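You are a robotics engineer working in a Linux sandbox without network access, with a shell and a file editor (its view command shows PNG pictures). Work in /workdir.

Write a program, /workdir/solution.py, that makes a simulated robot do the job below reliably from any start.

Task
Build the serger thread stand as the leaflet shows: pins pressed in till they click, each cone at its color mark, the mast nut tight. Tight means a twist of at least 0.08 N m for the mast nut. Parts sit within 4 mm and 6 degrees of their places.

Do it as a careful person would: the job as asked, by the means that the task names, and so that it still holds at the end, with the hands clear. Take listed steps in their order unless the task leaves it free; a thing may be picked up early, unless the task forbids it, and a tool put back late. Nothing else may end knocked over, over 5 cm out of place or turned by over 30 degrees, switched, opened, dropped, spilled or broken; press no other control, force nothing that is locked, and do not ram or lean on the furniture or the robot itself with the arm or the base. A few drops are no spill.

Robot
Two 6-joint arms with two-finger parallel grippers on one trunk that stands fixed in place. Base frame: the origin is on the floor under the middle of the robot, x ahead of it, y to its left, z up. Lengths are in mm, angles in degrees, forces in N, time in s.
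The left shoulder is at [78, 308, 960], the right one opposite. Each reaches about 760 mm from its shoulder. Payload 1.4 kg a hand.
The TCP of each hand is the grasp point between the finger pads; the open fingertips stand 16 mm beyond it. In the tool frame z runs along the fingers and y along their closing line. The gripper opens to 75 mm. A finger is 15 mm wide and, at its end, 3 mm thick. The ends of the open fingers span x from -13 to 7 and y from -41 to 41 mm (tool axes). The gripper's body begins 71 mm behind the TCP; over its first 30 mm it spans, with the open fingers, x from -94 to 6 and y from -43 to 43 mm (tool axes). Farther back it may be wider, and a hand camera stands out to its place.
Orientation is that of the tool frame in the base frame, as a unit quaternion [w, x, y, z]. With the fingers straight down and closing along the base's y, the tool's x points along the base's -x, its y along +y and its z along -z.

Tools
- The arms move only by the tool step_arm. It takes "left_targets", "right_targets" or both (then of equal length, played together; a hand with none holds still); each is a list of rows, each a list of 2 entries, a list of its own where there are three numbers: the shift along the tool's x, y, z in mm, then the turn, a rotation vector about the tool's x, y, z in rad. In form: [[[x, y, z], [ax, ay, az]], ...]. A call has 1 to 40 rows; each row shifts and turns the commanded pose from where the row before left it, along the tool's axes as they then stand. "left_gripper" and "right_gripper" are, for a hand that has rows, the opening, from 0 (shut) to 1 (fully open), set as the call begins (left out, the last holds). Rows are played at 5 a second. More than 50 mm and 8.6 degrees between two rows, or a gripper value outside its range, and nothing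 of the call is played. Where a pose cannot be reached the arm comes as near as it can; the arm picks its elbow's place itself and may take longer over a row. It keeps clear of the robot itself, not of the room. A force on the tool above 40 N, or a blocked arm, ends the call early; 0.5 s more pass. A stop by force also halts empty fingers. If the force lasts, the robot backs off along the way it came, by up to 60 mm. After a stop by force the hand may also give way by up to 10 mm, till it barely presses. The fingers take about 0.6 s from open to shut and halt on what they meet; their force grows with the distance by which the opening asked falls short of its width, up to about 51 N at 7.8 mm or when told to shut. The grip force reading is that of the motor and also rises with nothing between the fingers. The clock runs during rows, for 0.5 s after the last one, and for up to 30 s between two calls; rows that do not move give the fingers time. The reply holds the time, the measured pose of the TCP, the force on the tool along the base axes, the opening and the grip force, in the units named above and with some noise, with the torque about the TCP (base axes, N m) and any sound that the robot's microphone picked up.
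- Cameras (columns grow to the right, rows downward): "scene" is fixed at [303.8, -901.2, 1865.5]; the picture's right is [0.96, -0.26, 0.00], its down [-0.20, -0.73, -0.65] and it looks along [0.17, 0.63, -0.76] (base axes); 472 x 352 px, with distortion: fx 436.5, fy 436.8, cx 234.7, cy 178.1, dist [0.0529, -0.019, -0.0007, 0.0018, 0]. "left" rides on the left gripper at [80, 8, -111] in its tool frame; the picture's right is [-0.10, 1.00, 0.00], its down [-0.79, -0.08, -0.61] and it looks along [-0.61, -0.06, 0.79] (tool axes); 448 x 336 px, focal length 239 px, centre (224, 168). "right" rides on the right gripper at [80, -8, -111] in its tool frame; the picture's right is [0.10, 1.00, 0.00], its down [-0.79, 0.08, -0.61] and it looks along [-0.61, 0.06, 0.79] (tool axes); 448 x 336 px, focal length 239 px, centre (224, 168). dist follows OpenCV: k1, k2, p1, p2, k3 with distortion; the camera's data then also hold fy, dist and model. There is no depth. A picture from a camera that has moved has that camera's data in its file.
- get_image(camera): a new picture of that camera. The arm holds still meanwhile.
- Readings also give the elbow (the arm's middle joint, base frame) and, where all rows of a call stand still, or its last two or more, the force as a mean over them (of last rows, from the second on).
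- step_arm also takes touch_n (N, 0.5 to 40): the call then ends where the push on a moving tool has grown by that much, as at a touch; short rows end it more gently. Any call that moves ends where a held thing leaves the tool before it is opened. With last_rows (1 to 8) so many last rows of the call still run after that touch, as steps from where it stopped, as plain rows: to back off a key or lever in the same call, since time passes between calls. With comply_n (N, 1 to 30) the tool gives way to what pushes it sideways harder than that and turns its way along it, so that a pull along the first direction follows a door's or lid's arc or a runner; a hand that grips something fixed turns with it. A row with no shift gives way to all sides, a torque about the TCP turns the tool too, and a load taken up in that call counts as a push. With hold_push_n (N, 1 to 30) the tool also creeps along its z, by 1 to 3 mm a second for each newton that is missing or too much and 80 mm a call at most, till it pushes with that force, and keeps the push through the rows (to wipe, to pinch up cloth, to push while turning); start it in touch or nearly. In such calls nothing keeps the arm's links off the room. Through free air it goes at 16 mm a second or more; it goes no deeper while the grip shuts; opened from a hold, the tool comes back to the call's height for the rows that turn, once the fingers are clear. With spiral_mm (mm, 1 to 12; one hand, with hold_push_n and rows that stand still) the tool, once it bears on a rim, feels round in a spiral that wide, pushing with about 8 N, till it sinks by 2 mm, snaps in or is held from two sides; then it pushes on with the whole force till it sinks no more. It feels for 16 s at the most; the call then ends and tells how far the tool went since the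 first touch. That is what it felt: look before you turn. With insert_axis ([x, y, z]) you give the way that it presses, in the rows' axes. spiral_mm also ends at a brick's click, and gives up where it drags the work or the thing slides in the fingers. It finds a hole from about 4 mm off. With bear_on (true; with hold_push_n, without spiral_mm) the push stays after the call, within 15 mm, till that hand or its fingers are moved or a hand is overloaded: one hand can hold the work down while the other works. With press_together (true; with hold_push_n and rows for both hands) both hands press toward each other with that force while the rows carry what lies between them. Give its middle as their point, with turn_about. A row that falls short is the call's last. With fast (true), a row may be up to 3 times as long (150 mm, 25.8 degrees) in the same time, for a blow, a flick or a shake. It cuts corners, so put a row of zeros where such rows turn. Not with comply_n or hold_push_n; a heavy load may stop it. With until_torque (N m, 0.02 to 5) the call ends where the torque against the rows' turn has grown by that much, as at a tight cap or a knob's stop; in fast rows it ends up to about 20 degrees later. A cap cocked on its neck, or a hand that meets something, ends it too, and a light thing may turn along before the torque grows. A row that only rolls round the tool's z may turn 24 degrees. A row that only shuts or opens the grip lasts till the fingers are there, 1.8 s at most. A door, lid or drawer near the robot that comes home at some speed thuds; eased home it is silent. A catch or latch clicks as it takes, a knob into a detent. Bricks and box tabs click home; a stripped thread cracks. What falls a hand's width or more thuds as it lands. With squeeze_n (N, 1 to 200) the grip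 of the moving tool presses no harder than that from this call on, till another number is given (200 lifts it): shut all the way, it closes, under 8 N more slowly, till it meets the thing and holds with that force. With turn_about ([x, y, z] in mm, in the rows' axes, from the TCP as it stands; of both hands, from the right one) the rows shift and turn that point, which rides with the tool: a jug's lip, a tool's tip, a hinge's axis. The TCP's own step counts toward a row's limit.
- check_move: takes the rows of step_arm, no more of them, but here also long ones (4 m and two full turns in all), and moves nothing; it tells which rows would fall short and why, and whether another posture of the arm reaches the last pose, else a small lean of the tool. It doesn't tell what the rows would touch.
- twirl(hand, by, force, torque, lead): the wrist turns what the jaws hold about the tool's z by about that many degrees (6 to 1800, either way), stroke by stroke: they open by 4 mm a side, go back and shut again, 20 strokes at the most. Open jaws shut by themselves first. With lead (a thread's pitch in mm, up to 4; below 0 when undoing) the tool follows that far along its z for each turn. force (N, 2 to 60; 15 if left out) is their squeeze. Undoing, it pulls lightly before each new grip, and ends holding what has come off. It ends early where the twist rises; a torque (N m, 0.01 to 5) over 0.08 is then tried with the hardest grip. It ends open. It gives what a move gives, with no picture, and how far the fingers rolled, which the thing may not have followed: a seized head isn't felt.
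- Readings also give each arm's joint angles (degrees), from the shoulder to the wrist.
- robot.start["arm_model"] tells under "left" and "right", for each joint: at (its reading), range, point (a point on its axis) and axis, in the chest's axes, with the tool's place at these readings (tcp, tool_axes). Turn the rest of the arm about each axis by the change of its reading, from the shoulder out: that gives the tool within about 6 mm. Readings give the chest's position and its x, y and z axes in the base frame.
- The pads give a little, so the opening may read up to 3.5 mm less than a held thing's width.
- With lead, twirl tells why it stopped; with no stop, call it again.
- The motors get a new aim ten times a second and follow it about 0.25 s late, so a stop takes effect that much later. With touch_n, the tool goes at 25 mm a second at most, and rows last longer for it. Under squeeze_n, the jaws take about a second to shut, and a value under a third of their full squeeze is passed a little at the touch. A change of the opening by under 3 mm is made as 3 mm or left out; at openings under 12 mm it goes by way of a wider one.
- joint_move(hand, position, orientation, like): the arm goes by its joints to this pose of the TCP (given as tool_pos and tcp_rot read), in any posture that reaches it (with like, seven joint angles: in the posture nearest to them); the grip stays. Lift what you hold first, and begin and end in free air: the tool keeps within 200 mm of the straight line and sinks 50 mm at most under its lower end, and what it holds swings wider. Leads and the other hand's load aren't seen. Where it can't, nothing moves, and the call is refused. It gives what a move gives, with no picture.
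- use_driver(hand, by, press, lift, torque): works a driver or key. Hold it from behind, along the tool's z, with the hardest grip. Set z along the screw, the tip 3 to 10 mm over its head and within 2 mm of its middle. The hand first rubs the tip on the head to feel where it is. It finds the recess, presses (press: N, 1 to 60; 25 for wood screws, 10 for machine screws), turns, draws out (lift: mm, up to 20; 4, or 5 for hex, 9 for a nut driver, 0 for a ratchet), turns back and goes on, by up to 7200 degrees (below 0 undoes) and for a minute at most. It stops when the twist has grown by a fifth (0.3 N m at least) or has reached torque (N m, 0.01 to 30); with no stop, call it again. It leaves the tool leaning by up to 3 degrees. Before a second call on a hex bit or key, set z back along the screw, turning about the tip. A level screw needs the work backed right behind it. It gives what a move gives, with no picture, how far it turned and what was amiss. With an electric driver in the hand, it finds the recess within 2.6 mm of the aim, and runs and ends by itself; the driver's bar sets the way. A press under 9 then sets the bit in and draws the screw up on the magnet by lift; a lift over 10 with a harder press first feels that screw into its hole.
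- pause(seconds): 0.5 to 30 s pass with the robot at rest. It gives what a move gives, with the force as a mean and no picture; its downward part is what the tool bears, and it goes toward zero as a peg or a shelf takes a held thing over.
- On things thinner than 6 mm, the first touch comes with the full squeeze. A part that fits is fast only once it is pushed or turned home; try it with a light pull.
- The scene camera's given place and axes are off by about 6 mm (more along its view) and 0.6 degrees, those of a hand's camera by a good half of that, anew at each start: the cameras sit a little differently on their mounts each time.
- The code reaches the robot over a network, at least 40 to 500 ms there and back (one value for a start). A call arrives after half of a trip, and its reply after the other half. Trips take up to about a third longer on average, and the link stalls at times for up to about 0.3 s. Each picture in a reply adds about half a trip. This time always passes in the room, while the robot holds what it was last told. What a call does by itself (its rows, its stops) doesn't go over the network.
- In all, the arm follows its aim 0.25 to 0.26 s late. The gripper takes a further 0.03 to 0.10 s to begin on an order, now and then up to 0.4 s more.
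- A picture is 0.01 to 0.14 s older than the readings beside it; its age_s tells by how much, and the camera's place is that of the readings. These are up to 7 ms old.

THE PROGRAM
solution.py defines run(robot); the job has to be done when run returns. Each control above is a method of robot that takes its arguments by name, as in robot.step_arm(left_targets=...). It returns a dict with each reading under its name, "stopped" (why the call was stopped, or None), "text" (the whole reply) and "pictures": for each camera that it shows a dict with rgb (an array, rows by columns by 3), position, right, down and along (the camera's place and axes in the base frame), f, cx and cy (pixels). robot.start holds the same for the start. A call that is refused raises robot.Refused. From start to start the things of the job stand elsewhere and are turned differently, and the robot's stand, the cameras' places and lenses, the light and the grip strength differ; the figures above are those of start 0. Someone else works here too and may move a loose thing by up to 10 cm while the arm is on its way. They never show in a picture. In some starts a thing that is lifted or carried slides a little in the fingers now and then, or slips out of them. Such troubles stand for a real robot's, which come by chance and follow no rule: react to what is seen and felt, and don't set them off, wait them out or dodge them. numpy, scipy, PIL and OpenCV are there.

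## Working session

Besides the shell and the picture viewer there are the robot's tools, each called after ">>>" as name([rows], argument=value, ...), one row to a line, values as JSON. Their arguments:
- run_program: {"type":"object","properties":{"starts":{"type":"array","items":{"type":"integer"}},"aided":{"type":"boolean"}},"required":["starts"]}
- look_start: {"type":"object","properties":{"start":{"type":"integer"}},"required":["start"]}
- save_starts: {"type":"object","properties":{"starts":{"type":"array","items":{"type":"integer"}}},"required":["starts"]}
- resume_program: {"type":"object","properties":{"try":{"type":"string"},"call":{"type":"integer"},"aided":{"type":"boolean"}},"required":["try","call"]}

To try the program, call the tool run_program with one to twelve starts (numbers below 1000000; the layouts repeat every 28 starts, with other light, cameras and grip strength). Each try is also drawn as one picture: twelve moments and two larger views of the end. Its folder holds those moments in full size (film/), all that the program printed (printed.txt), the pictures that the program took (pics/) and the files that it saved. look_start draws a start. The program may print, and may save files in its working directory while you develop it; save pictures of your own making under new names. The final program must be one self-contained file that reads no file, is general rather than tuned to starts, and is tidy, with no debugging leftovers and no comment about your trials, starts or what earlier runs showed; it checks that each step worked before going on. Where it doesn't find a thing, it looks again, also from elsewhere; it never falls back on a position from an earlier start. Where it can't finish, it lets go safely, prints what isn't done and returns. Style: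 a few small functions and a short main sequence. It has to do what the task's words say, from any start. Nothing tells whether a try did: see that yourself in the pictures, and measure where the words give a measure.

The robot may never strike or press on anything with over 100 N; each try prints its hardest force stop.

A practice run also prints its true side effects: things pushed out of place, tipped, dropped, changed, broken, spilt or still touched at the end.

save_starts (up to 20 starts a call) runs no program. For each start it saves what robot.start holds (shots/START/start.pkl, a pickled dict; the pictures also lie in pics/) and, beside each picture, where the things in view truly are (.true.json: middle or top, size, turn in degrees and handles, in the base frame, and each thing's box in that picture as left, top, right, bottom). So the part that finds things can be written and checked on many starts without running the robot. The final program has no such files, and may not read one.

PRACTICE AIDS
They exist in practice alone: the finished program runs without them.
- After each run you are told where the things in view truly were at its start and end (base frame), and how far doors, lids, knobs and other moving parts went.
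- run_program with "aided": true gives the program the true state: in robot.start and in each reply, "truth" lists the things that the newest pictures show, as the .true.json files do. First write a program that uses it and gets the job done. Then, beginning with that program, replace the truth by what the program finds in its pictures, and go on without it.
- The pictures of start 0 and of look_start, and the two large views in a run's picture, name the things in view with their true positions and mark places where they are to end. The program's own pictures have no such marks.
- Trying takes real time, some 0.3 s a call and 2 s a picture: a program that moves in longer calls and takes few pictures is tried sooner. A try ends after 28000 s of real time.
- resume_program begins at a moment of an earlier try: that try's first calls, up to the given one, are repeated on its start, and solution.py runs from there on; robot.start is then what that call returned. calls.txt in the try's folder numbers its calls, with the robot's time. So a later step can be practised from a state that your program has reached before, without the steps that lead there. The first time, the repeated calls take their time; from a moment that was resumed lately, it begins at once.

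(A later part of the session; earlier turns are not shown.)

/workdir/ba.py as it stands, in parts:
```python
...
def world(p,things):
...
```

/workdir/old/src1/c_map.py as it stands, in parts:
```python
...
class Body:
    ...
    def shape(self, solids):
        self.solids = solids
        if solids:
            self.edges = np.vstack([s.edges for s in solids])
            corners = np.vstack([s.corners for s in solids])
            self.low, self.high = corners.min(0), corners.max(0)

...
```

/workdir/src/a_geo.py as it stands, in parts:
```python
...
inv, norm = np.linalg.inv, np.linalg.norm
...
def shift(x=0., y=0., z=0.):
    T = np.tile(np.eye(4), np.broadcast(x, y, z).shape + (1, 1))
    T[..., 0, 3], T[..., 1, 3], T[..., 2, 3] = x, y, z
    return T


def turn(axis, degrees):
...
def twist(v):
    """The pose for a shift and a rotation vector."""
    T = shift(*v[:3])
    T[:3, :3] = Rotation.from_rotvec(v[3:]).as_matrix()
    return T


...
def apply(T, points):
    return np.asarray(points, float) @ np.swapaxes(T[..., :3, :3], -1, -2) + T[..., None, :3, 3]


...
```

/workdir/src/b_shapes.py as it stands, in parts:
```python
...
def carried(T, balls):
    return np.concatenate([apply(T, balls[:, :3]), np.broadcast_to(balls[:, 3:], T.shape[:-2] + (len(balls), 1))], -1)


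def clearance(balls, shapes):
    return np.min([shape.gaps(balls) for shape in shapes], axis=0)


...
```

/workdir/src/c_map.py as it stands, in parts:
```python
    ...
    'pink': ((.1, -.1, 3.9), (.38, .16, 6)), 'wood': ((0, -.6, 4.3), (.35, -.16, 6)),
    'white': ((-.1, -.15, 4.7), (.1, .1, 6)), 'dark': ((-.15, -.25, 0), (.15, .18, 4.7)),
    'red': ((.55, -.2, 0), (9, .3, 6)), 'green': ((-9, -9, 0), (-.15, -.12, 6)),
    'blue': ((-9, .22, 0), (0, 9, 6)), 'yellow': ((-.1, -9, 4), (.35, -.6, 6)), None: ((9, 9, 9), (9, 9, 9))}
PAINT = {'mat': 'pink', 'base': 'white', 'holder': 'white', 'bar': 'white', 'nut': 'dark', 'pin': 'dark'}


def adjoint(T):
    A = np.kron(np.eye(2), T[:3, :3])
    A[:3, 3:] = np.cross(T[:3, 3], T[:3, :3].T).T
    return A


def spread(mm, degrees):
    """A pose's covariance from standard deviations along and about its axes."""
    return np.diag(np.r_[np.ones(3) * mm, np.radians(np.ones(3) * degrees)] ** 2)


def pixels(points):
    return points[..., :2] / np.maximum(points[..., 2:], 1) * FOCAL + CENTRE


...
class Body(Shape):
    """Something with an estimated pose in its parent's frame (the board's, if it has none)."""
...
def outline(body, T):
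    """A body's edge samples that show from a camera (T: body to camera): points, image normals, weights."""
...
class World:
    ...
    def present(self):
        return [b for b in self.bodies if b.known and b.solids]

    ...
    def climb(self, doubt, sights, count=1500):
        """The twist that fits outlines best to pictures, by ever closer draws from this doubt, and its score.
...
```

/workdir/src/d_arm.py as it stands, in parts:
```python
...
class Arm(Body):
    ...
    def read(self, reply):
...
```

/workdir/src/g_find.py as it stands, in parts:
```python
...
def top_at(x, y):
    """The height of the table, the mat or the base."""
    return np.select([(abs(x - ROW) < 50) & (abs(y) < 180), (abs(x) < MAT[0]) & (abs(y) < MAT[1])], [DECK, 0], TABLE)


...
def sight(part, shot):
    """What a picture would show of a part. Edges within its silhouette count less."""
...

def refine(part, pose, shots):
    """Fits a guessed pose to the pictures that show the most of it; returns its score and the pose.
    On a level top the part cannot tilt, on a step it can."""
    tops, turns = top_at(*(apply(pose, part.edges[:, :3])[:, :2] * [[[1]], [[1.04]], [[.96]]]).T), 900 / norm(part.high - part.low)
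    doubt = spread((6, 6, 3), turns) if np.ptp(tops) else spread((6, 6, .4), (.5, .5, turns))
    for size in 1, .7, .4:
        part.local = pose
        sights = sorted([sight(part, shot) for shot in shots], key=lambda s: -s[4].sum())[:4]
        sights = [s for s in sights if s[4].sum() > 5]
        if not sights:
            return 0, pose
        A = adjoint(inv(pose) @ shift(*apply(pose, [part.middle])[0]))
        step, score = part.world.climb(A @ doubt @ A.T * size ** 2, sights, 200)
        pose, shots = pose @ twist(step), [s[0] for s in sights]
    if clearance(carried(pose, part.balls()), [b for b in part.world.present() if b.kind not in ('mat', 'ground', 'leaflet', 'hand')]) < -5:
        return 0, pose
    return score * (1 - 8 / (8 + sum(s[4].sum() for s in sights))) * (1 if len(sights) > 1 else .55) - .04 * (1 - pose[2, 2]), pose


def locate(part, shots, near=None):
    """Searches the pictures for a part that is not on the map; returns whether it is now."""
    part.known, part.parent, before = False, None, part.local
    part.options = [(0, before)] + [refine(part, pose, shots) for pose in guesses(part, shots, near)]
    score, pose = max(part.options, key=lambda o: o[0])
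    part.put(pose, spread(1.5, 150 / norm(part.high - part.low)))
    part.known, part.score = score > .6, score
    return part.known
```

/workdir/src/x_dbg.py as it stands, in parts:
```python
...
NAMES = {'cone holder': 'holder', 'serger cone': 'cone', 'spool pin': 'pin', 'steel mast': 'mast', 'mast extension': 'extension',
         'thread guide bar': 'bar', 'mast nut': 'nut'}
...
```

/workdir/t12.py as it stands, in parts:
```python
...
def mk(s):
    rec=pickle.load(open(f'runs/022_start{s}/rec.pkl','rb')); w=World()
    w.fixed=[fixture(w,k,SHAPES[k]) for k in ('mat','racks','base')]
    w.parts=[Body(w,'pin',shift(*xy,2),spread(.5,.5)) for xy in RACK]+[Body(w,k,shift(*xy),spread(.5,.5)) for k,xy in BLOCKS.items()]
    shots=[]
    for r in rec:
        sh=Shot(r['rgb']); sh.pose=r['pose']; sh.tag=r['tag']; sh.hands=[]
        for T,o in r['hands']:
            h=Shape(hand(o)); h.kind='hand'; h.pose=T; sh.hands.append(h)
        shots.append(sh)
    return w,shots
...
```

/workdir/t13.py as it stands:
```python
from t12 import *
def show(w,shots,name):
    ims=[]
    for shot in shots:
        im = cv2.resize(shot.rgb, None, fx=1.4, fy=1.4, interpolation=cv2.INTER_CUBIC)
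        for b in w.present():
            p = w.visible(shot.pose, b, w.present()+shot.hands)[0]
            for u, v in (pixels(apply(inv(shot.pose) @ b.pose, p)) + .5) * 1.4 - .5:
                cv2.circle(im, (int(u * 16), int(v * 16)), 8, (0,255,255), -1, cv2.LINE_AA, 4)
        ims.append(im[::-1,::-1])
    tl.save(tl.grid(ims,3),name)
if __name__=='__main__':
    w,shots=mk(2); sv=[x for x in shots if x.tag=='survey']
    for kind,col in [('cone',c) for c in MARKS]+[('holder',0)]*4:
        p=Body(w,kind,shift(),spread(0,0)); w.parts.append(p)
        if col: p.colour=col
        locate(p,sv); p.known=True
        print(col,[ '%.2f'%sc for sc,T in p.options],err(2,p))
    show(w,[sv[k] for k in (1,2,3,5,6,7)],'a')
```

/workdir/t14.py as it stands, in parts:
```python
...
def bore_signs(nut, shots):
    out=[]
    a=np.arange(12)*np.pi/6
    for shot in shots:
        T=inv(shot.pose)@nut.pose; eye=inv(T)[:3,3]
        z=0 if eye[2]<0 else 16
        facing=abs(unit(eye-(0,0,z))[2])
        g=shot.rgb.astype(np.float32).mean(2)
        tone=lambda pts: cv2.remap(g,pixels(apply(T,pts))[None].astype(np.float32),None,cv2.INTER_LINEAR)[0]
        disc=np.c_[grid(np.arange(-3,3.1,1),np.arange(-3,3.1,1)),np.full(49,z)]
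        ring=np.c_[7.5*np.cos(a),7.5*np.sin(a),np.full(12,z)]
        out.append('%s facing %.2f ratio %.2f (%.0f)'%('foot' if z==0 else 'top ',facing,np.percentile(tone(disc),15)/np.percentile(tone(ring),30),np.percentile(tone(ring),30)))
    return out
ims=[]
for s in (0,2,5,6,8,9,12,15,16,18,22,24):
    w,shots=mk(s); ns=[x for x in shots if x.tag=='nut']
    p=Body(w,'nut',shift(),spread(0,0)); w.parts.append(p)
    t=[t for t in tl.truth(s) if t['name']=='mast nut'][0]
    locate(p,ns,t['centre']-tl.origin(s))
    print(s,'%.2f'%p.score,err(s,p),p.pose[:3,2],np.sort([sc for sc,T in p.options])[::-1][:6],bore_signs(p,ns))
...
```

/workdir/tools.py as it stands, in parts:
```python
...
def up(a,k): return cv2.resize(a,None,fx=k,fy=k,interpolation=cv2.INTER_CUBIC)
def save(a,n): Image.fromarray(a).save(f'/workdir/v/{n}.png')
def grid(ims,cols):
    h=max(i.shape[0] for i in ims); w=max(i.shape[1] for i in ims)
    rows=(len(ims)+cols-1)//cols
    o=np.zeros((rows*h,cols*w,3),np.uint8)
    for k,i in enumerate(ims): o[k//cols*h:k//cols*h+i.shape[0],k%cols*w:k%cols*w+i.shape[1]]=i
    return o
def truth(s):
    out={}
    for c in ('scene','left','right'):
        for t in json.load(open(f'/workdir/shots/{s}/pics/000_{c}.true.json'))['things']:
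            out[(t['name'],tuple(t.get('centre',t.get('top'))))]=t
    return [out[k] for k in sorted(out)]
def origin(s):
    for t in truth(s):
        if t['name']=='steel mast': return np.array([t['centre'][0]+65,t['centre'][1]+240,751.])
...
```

View /workdir/v/a.png

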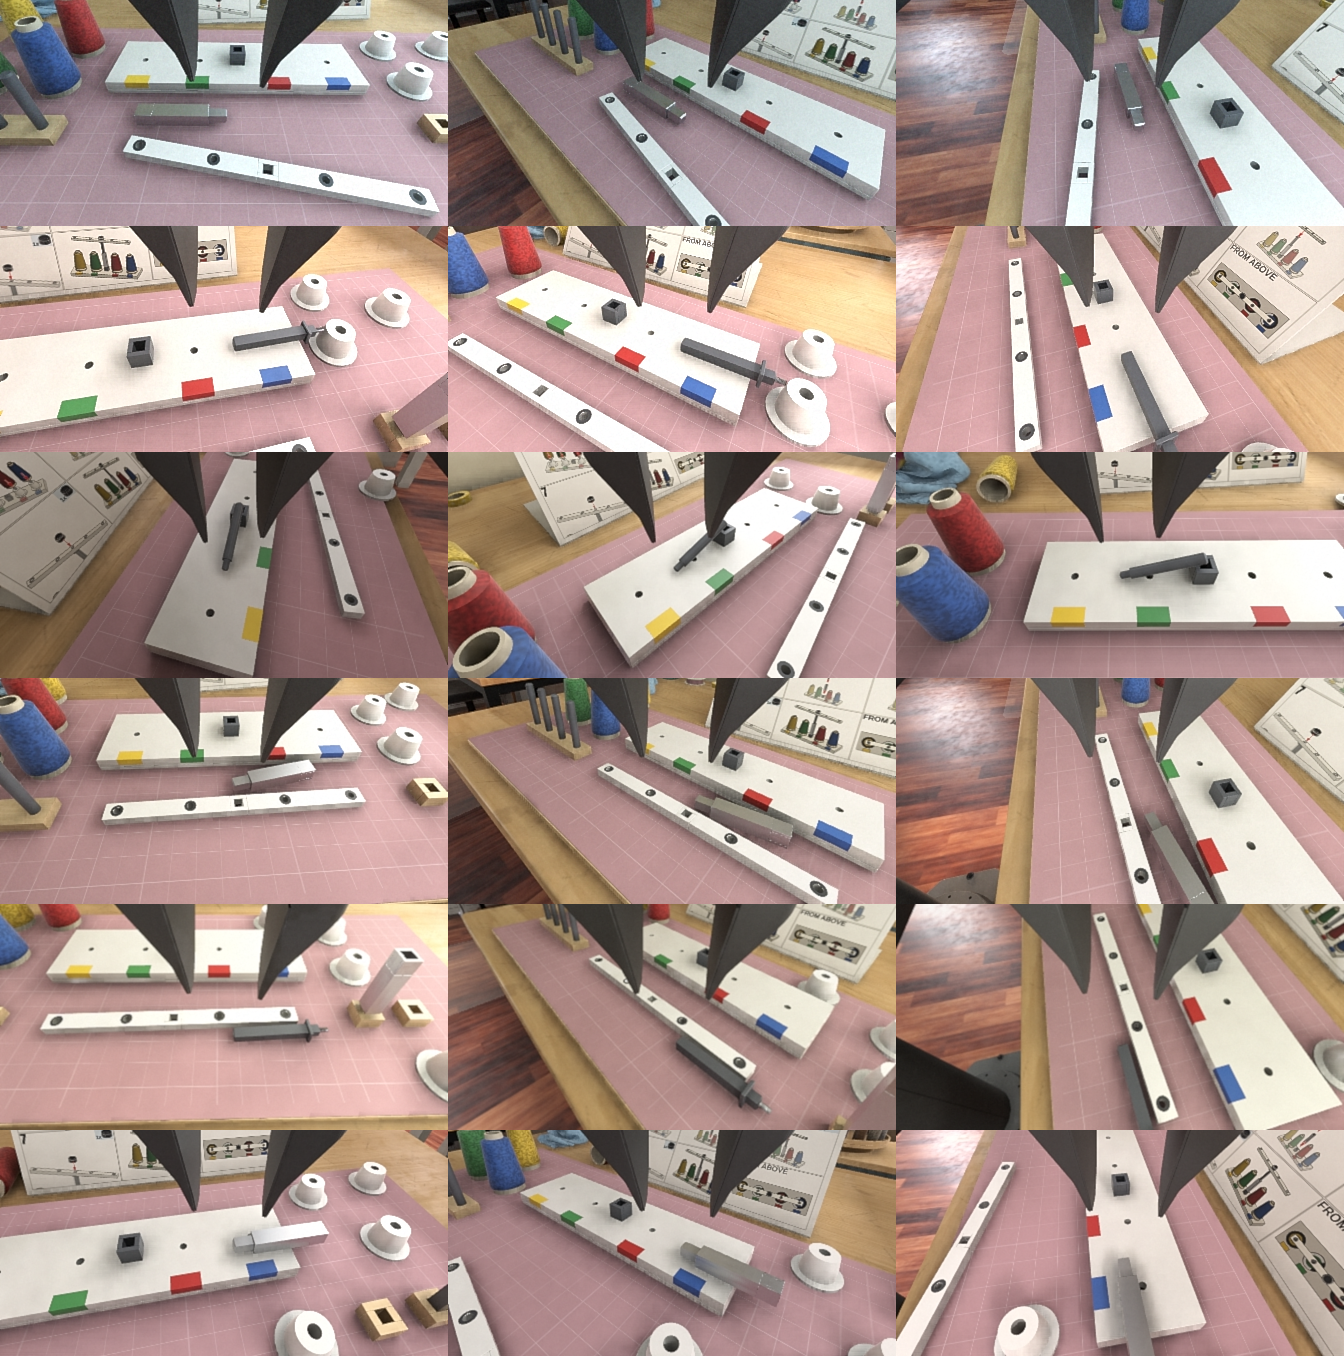

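```bash
cd /workdir && python - <<'E'
p='/workdir/src/c_map.py'; s=open(p).read()
s=s.replace("""'yellow': ((-.1, -9, 4), (.35, -.6, 6)), None: ((9, 9, 9), (9, 9, 9))}
PAINT = {'mat': 'pink', 'base': 'white', 'holder': 'white', 'bar': 'white', 'nut': 'dark', 'pin': 'dark'}""",
"""'yellow': ((-.1, -9, 4), (.35, -.6, 6)),
    'grey': ((-.12, -.2, 3.8), (.12, .15, 5.2)), None: ((9, 9, 9), (9, 9, 9))}
PAINT = {'mat': 'pink', 'base': 'white', 'holder': 'white', 'bar': 'white', 'nut': 'dark', 'pin': 'dark',
         'extension': 'dark', 'mast': 'grey'}""")
s=s.replace("'dark': ((-.15, -.25, 0), (.15, .18, 4.7))","'dark': ((-.15, -.25, 0), (.15, .18, 4.85))")
open(p,'w').write(s)
p='/workdir/src/g_find.py'; s=open(p).read()
old=s[s.index("def refine("):s.index("def locate(")]
new='''def refine(part, pose, shots):
    """Fits a guessed pose to the pictures that show the most of it; returns its score and the pose.
    Free on a level top the part cannot tilt; on a step or against something it can."""
    others = [b for b in part.world.present() if b.kind not in ('mat', 'ground', 'leaflet', 'hand')]
    balls, turns = part.balls(), 900 / norm(part.high - part.low)
    tops = top_at(*(apply(pose, balls[:, :3])[:, :2] * [[[1.02]], [[.98]]]).T)
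    level = np.ptp(tops) == 0 and clearance(carried(shift(z=6) @ pose, balls), others) > 2
    doubt = spread((6, 6, .4), (.5, .5, turns)) if level else spread((6, 6, 5), turns)
    for size in 1, .7, .5, .3:
        part.local = pose
        sights = sorted([sight(part, shot) for shot in shots], key=lambda s: -s[4].sum())[:4]
        sights = [s for s in sights if s[4].sum() > 5]
        if not sights:
            return 0, pose
        A = adjoint(inv(pose) @ shift(*apply(pose, [part.middle])[0]))
        step, score = part.world.climb(A @ doubt @ A.T * size ** 2, sights, 200)
        pose, shots = pose @ twist(step), [s[0] for s in sights]
    score *= (1 - 8 / (8 + sum(s[4].sum() for s in sights))) * (1 if len(sights) > 1 else .55)
    return score - .03 * (1 - pose[2, 2]) - .1 * max(-4 - clearance(carried(pose, balls), others), 0), pose


'''
s=s.replace(old,new)
open(p,'w').write(s)
p='/workdir/t12.py'; s=open(p).read()
s=s.replace("f'runs/022_start{s}/rec.pkl'","glob.glob(f'runs/02[23]_start{s}/rec.pkl')[0]").replace("tl.truth(s)","tl.truth(s%28)").replace("tl.origin(s)","tl.origin(s%28)")
open(p,'w').write(s)
p='/workdir/t14.py'; s=open(p).read()
s=s.replace("(0,2,5,6,8,9,12,15,16,18,22,24)","(28,33,36,44,48,50)").replace("tl.truth(s)","tl.truth(s%28)").replace("tl.origin(s)","tl.origin(s%28)")
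s=s.replace("'%s facing %.2f ratio %.2f (%.0f)'","'%s %.2f r %.2f (%.0f)'")
open(p,'w').write(s)
E
cat > t15.py <<'E'
from t13 import *
ends={28:(517,51,760),33:(508,-176,779),36:(459,24,790),44:(533,-119,760),48:(425,-148,760),50:(494,-137,782)}
ims=[]
for s,e in ends.items():
    w,shots=mk(s); kind=shots[-1].tag; o=tl.origin(s%28); t0=time.time()
    p=[p for p in w.parts if p.kind==kind][0]; p.known=False
    for t in tl.truth(s%28):
        k=NAMES.get(t['name'])
        if k in ('holder','bar') and t['tilt']<5: Body(w,k,shift(*(t['centre']-o))@turn('z',t['yaw']+90)@shift(z=-17 if k=='holder' else -6),spread(0,0))
    locate(p,shots[-3:])
    print(s,kind,'%.2f'%p.score,apply(p.pose,[p.middle])[0]+o-e,p.pose[:3,2],np.sort([sc for sc,T in p.options])[::-1][:5],'%.1fs'%(time.time()-t0))
    for sh in shots[-3:]:
        u0,v0=(pixels(apply(inv(sh.pose)@p.pose,[p.middle]))[0].astype(int)-50).clip(0,(348,236))
        im=tl.up(np.ascontiguousarray(sh.rgb[v0:v0+100,u0:u0+100]),3)
        for u,v in (pixels(apply(inv(sh.pose)@p.pose,outline(p,inv(sh.pose)@p.pose)[0]))-(u0,v0)+.5)*3-.5: cv2.circle(im,(int(u*16),int(v*16)),10,(0,255,255),-1,cv2.LINE_AA,4)
        ims.append(im[::-1,::-1])
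tl.save(tl.grid(ims,6),'a')
E
export OMP_NUM_THREADS=1 OPENBLAS_NUM_THREADS=1; python t14.py & python t15.py > /tmp/a.txt; wait; cat /tmp/a.txt; python -c "
from tools import *
a=np.array(Image.open('v/a.png'));b=np.array(Image.open('v/b.png'))
o=np.zeros((a.shape[0]+b.shape[0],1800,3),np.uint8);o[:len(a)]=a;o[len(a):,:b.shape[1]]=b;save(o,'a')"
```

```text
28 0.84 0.5mm 152/35 [ 0.03  0.47 -0.88] [0.84 0.82 0.69 0.69 0.  ] ['foot 0.53 r 1.15 (84)', 'foot 0.66 r 1.00 (126)', 'foot 0.41 r 1.06 (140)', 'foot 0.77 r 0.97 (85)']
33 0.83 1.9mm 89/90 [ 0.05 -1.    0.02] [0.83 0.8  0.77 0.67 0.  ] ['foot 0.69 r 0.21 (43)', 'foot 0.10 r 0.76 (79)', 'foot 0.26 r 0.18 (76)', 'top  0.44 r 1.03 (79)']
36 0.90 0.9mm 38/35 [ 0.01 -0.62  0.79] [0.9  0.76 0.65 0.65 0.  ] ['top  0.03 r 1.09 (186)', 'top  0.58 r 0.99 (136)', 'top  0.23 r 0.99 (218)', 'top  0.71 r 1.01 (122)']
44 0.78 1.5mm 92/90 [-0.07 -1.   -0.03] [0.78 0.74 0.66 0.59 0.  ] ['foot 0.76 r 0.03 (10)', 'foot 0.20 r 0.36 (43)', 'foot 0.27 r 0.26 (37)', 'top  0.40 r 1.01 (41)']
48 0.93 1.1mm 38/35 [-0.   -0.62  0.79] [0.93 0.87 0.62 0.6  0.  ] ['top  0.02 r 1.04 (145)', 'top  0.61 r 0.99 (111)', 'top  0.25 r 0.99 (167)', 'top  0.80 r 1.07 (91)']
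50 0.88 1.2mm 89/90 [-0.04 -1.    0.01] [0.88 0.81 0.67 0.6  0.  ] ['foot 0.75 r 0.05 (26)', 'foot 0.05 r 1.05 (47)', 'foot 0.15 r 0.55 (52)', 'top  0.51 r 1.00 (49)']
28 mast 0.62 [0.43 1.41 0.04] [ 0.  1. -0.] [0.62 0.62 0.57 0.52 0.49] 3.3s
33 extension 0.95 [ 0.54  0.05 -0.47] [ 0.04 -1.    0.  ] [0.95 0.8  0.36 0.36 0.27] 2.6s
36 pin 1.00 [ 1.5   0.19 -0.38] [ 0.04 -0.96  0.29] [1.   0.95 0.34 0.33 0.33] 1.9s
44 mast 0.79 [2.11 0.06 0.19] [ 0.2  -0.98 -0.  ] [0.79 0.71 0.49 0.46 0.41] 2.7s
48 extension 0.81 [0.68 0.51 2.99] [ 0.04 -1.   -0.03] [0.81 0.77 0.65 0.57 0.57] 3.4s
50 mast 0.60 [162.91 -15.88 -32.83] [ 0.01 -1.    0.  ] [0.6  0.59 0.56 0.55 0.37] 2.8s
```

View /workdir/v/a.png

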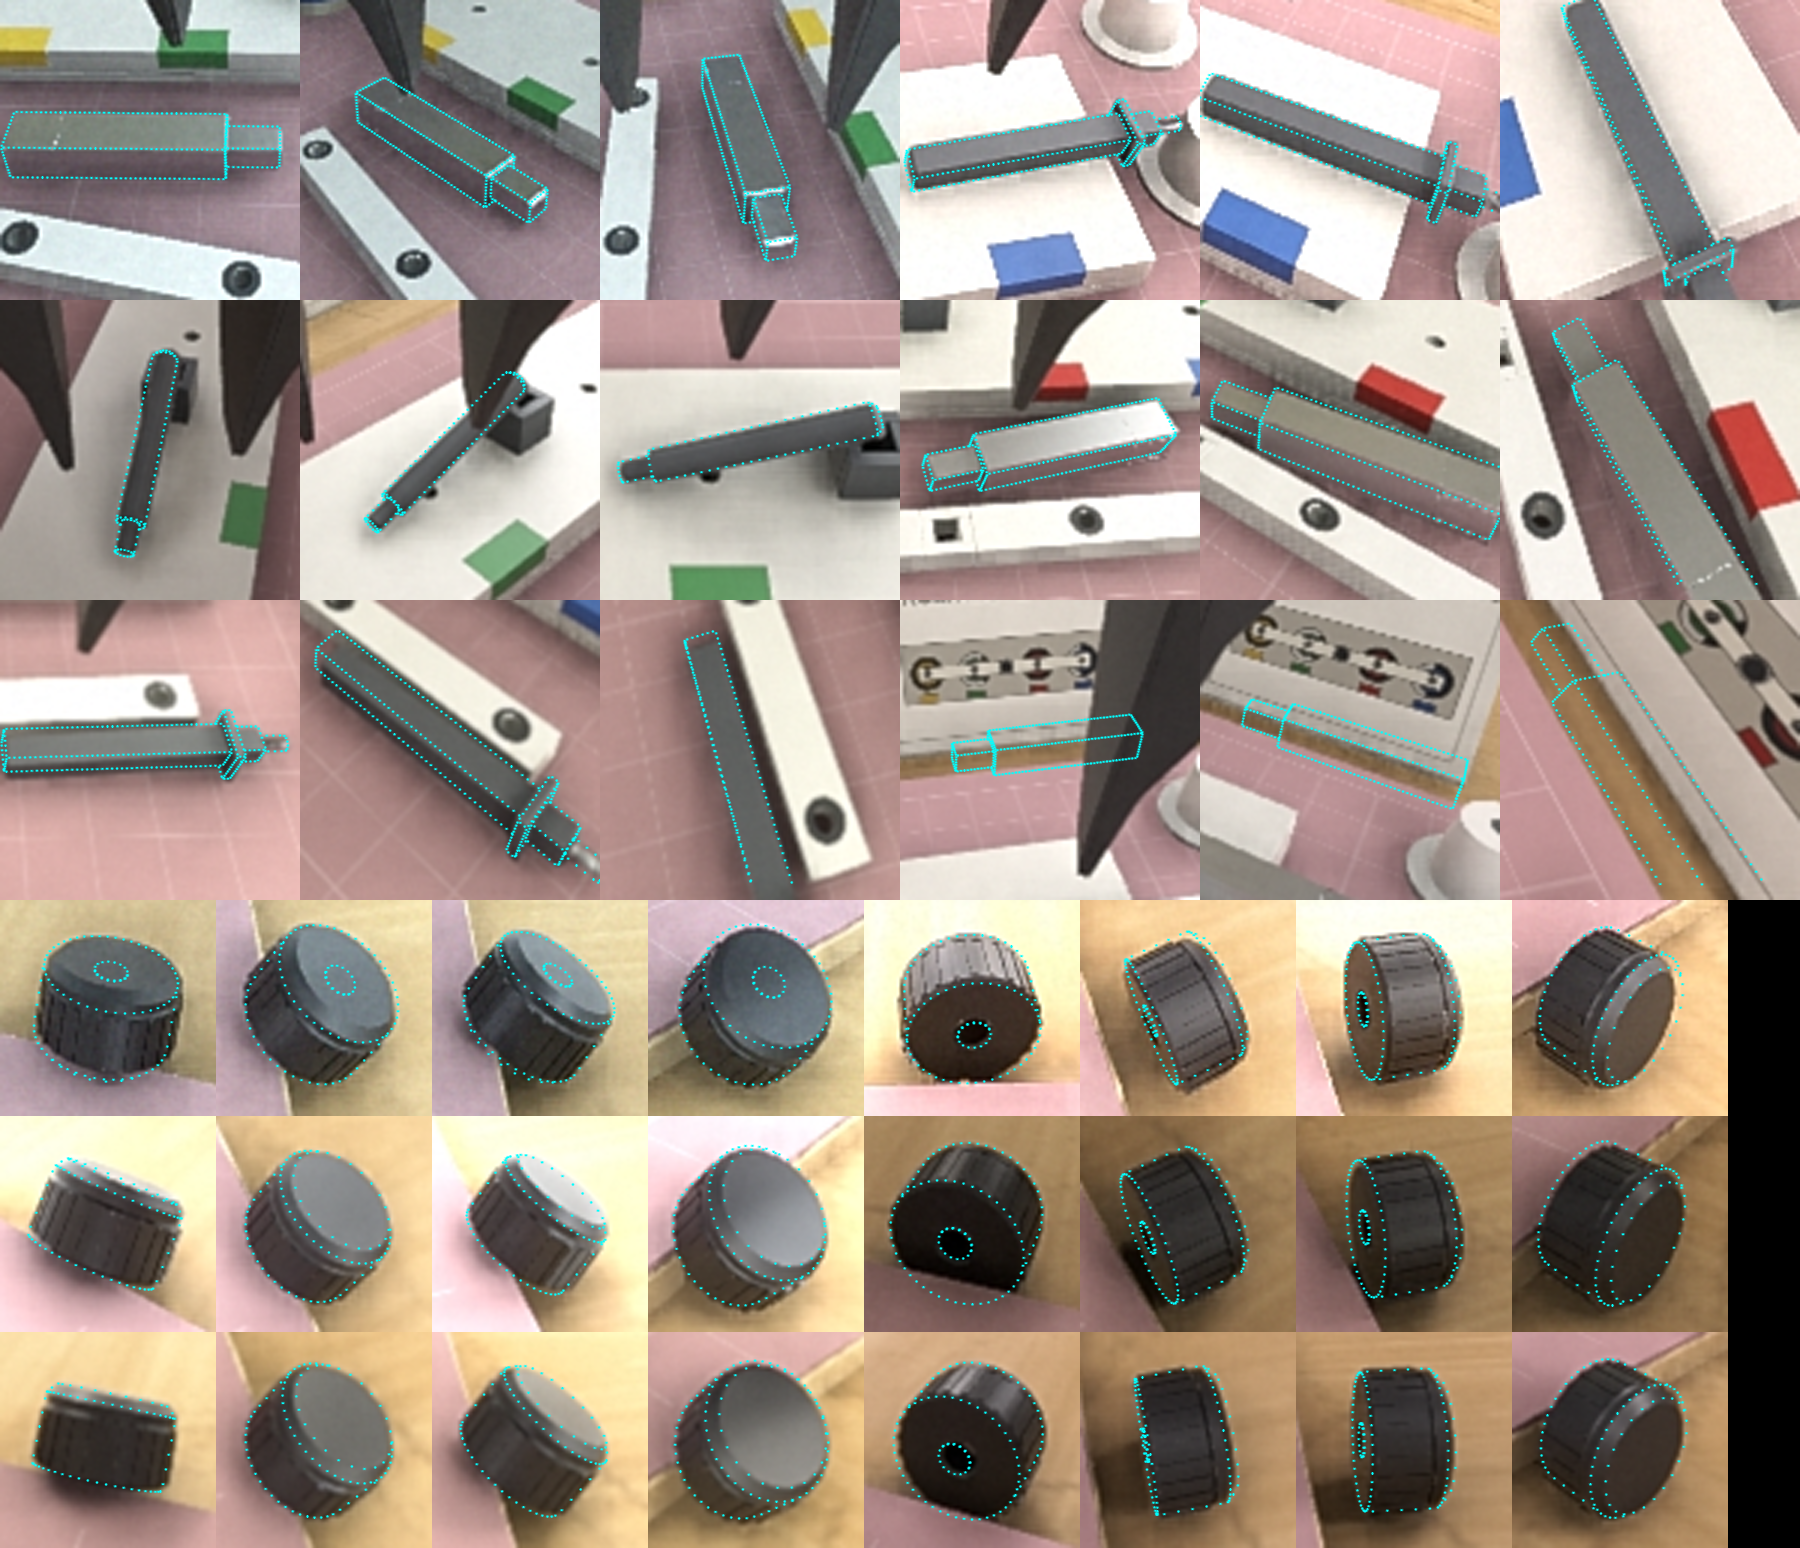

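```bash
cd /workdir; wc -l src/*.py; cat build.sh; cat src/a_geo.py src/b_shapes.py
```

```text
   94 src/a_geo.py
  132 src/b_shapes.py
  265 src/c_map.py
  217 src/d_arm.py
  144 src/e_plan.py
  252 src/f_do.py
  180 src/g_find.py
   20 src/x_dbg.py
   43 src/x_exp.py
   57 src/x_log.py
   18 src/x_run.py
   29 src/x_survey.py
 1451 total
#!/bin/bash
cd /workdir; cat src/[a-h]_*.py "$@" > solution.py; python -m py_compile solution.py
"""Builds the serger thread stand with two arms, guided by the hand cameras."""
import contextlib
import functools
import itertools
from collections import namedtuple

import cv2
import numpy as np
from scipy.spatial import ConvexHull
from scipy.spatial.transform import Rotation

inv, norm = np.linalg.inv, np.linalg.norm


# ---------------------------------------------------------------- poses (4 x 4, mm)

def shift(x=0., y=0., z=0.):
    T = np.tile(np.eye(4), np.broadcast(x, y, z).shape + (1, 1))
    T[..., 0, 3], T[..., 1, 3], T[..., 2, 3] = x, y, z
    return T


def turn(axis, degrees):
    i, j = {'x': (1, 2), 'y': (2, 0), 'z': (0, 1)}[axis]
    a = np.radians(degrees)
    T = shift(0 * a)
    T[..., i, i] = T[..., j, j] = np.cos(a)
    T[..., j, i], T[..., i, j] = np.sin(a), -np.sin(a)
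    return T


def twist(v):
    """The pose for a shift and a rotation vector."""
    T = shift(*v[:3])
    T[:3, :3] = Rotation.from_rotvec(v[3:]).as_matrix()
    return T


def untwist(T):
    return np.r_[T[:3, 3], Rotation.from_matrix(T[:3, :3]).as_rotvec()]


def apply(T, points):
    return np.asarray(points, float) @ np.swapaxes(T[..., :3, :3], -1, -2) + T[..., None, :3, 3]


def unit(v):
    return v / (norm(v, axis=-1, keepdims=True) + 1e-12)


def grid(*axes):
    return np.array(list(itertools.product(*axes)), float)


# ---------------------------------------------------------------- arm kinematics

LIMITS = np.array([[-140, -88, -76, -88, -88, -118], [140, 118, 88, 88, 88, 118]])
DOWN = turn('y', 180)


def links(root, q):
    """Frames of the six joints and of the tool, for joint angles q (..., 6)."""
    steps = [('z', shift()), ('y', shift(20)), ('y', shift(z=264)), ('y', shift(245, 0, 60)),
             ('z', shift(74)), ('z', turn('y', 90))]
    frames = [root]
    for k, (axis, offset) in enumerate(steps):
        frames.append(frames[-1] @ offset @ turn(axis, q[..., k]))
    return frames[1:] + [frames[-1] @ shift(44, 0, 166.3)]


def joint_axes(frames):
    """The places and directions of the joints' axes, each (..., 6, 3)."""
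    return (np.stack([f[..., :3, 3] for f in frames[:6]], -2),
            np.stack([f[..., :3, k] for f, k in zip(frames, (2, 1, 1, 1, 2, 2))], -2))


def solve(root, T):
    """Joint angles for tool poses T, and how many degrees they have left to their limits."""
    T = inv(root) @ T @ shift(-44, 0, -166.3)
    swing = np.degrees(np.arctan2(T[..., 1, 3], T[..., 0, 3]))
    T = turn('z', -swing) @ T
    pitch, side = np.arctan2(-T[..., 2, 2], T[..., 0, 2]), np.arcsin(T[..., 1, 2].clip(-1, 1))
    x, z = T[..., 0, 3] - 20 - 74 * np.cos(pitch), T[..., 2, 3] + 74 * np.sin(pitch)
    fore, span = np.hypot(245, 60), np.hypot(x, z)
    bend = np.arccos(((span ** 2 - 264 ** 2 - fore ** 2) / (2 * 264 * fore)).clip(-1, 1))
    upper = np.degrees(np.arctan2(x, z) - np.arctan2(fore * np.sin(bend), 264 + fore * np.cos(bend)))
    elbow = np.degrees(bend - np.arctan2(245, 60))
    pitch, side = np.degrees(pitch), np.degrees(side)
    rest = turn('y', -90) @ turn('z', -side) @ turn('y', -pitch) @ T
    roll = np.degrees(np.arctan2(rest[..., 1, 0], rest[..., 0, 0]))
    q = np.stack([swing, upper, elbow, pitch - upper - elbow, side, roll], -1)
    room = np.minimum(q - LIMITS[0], LIMITS[1] - q)
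    room[..., 2] = np.minimum(LIMITS[1, 2] - elbow, (264 + fore - span) / 2)
    return q, room.min(-1)


# ---------------------------------------------------------------- shapes

class Solid:
    """A convex body: its face planes, and samples along its edges (place, step, two normals)."""

    def __init__(self, corners, step=3.):
        corners = np.asarray(corners, float)
        hull = ConvexHull(corners)
        self.corners = corners[hull.vertices]
        self.planes = hull.equations[np.unique(hull.equations.round(4), axis=0, return_index=True)[1]]
        edges = []
        for i, k in itertools.product(range(len(hull.neighbors)), range(3)):
            j = hull.neighbors[i, k]
            normals = hull.equations[[i, j], :3]
            if j > i and normals[0] @ normals[1] < .99999:
                a, b = corners[np.delete(hull.simplices[i], k)]
                n = round(norm(b - a) / step + .4)
                edges += [np.r_[a + (b - a) * (t + .5) / n, (b - a) / n, normals.ravel()] for t in range(n)]
        self.edges = np.array(edges)

    def distance(self, points):
        return (points @ self.planes[:, :3].T + self.planes[:, 3]).max(-1)

    def hides(self, eye, points, margin):
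        a = self.planes[:, :3] @ eye + self.planes[:, 3] - margin
        b = points @ self.planes[:, :3].T + self.planes[:, 3] - margin
        t = a / (a - b + 1e-12)
        enter, leave = np.where(a > 0, np.where(b > 0, 2, t), 0).max(1), np.where((a <= 0) & (b > 0), t, 1).min(1)
        return (enter < leave) & (a.max() > 0)


class Shape:
    """Solids that move as one."""
    pose = shift()

    def __init__(self, solids):
        self.solids = solids
        if solids:
            self.edges = np.vstack([s.edges for s in solids])
            corners = np.vstack([s.corners for s in solids])
            self.low, self.high = corners.min(0), corners.max(0)
            self.middle = (self.low + self.high) / 2

    def gaps(self, balls):
        """The least distance from each set of balls (..., n, 4) to this shape; 30 at most."""
        flat = balls.reshape(-1, 4)
        gaps, points = np.full(len(flat), 30.), apply(inv(self.pose), flat[:, :3])
        near = np.flatnonzero(np.maximum(self.low - points, points - self.high).max(1) < flat[:, 3] + 20)
        for solid in self.solids if len(near) else ():
            gaps[near] = np.minimum(gaps[near], solid.distance(points[near]) - flat[near, 3])
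        return gaps.reshape(balls.shape[:-1]).min(-1)

    def balls(self):
        points = self.edges[::len(self.edges) // 70, :3]
        return np.c_[points, np.zeros(len(points))]


def box(xs, ys, zs, step=3.):
    return Solid(grid(xs, ys, zs), step)


def square(width, z0, z1, x=0., y=0.):
    return box((x - width / 2, x + width / 2), (y - width / 2, y + width / 2), (z0, z1), 2.)


def lathe(*profile, x=0., y=0., sides=24):
    a = np.arange(sides) * 2 * np.pi / sides
    return Solid([(x + r * np.cos(t), y + r * np.sin(t), z) for r, z in profile for t in a])


def bore(radius, z, x=0., y=0.):
    return lathe((radius, z - .1), (radius, z + .1), x=x, y=y, sides=16)


def fingers(opening):
    """The two fingers in the tool frame."""
    cuts = [(14.2, -6.3, 0, 2.7, 2.7), (-12, -28.7, .7, 7.5, 4), (-50.5, -63, 3.3, 23.4, 12), (-63, -63, 3.3, 23.4, 12)]
    return [Solid([(x, side * (opening / 2 + y), z) for z, rear, inner, front_y, rear_y in piece
                   for x, y in ((6, inner), (6, front_y), (rear, inner), (rear, rear_y))], 1.5)
            for side in (1, -1) for piece in (cuts[:2], cuts[1:])]


def hand(opening):
    return fingers(opening) + [box((-94, 9), (-62, 62), (-100, -58), 50), box((-100, -12), (-32, 32), (-205, -100), 50),
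                               box((-12, 106), (-24, 24), (-145, -130), 50), box((70, 106), (-28, 28), (-140, -102), 50)]


def hand_balls(opening, side):
    """Balls (x, y, z, radius) that fill the hand, in the tool frame."""
    balls = []
    for z in (13, 6, -2, -12, -24, -37, -50):
        rear, thick = np.interp(z, (-50, 14), (-63, -6)), np.interp(z, (-50, -12, 14), (20, 7, 2.8))
        for x in np.linspace(6 - thick / 2, rear + thick / 3, int(3 - z / 14)):
            balls += [(x, s * (opening / 2 + thick / 2), z, thick / 2 + .5) for s in (1, -1)]
    width = max(opening / 2 + 10, 30)
    balls += [(x, y, -74, 17) for x in (-5, -30, -55, -80) for y in np.linspace(-width, width, 4)]
    balls += [(-85, y, -107, 20) for y in (-15, 15)] + [(-44, 0, z, 36) for z in (-110, -140, -170)]
    return np.array(balls + [(86, 8 * side, -119, 24), (55, 5 * side, -125, 14), (25, 0, -125, 14), (0, 0, -125, 14)])


def carried(T, balls):
    return np.concatenate([apply(T, balls[:, :3]), np.broadcast_to(balls[:, 3:], T.shape[:-2] + (len(balls), 1))], -1)


def clearance(balls, shapes):
    return np.min([shape.gaps(balls) for shape in shapes], axis=0)


# The kit. The board's frame has its origin on the middle of the mat; a part's lies on the middle of its foot.
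HEIGHT, MAT, TABLE, DECK, ROW = 751, (175, 420), -11, 21.7, 45
MARKS = {'blue': -138, 'red': -56, 'green': 56, 'yellow': 138}
RACK = [(-70, 227 + 46 * k) for k in range(4)]
BLOCKS = {'mast': (-65, -240), 'extension': (-65, -300)}
SHAPES = {
    'mat': [box((-175, 173.7), (-420, 419), (-.1, 0), 8.)],
    'racks': [box((-86, -54), (211, 381), (0, 14))] + [square(29.2, 0, 17.6, *xy) for xy in BLOCKS.values()],
    'base': [box((-5, 95), (-180, 180), (3, DECK)), square(21.8, DECK, 43.6, ROW), square(11.85, 43.5, 43.7, ROW)]
    + [bore(3.9, DECK, ROW, y) for y in MARKS.values()]
    + [box((-5.1, 10), (y - 15.8, y + 15.8), (12.1, DECK + .1)) for y in MARKS.values()],
    'pin': [lathe((3.7, 0), (3.7, 12), sides=16), lathe((5.73, 12), (5.73, 89.8), (3.9, 92), sides=16)],
    'holder': [lathe((29.2, 0), (29.2, 3.9)), lathe((20.4, 3.9), (17, 34)), bore(5.6, 34)],
    'cone': [lathe((26.1, 0), (26.1, 9.9)), lathe((27.5, 9.9), (19.9, 96.6)), lathe((12.9, 96.6), (12.3, 105)),
             bore(9.2, 105)],
    'mast': [square(11.7, 0, 22), square(18.6, 22, 110), square(11.9, 109.9, 110.1)],
    'extension': [square(11.8, 0, 86.8), square(19.4, 86.8, 89.8), square(9.9, 89.8, 100.9),
                  lathe((3, 100.9), (3, 111.8), sides=12)],
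    'bar': [box((-10.1, 10.1), (-152, 152), (0, 12)), square(10.1, -.1, 12.1)]
    + [bore(6.7, z, 0, y) for y in MARKS.values() for z in (0, 12)],
    'nut': [lathe((13.2, 0), (13.5, 14), (11.7, 16)), bore(3.3, 0)],
}
```

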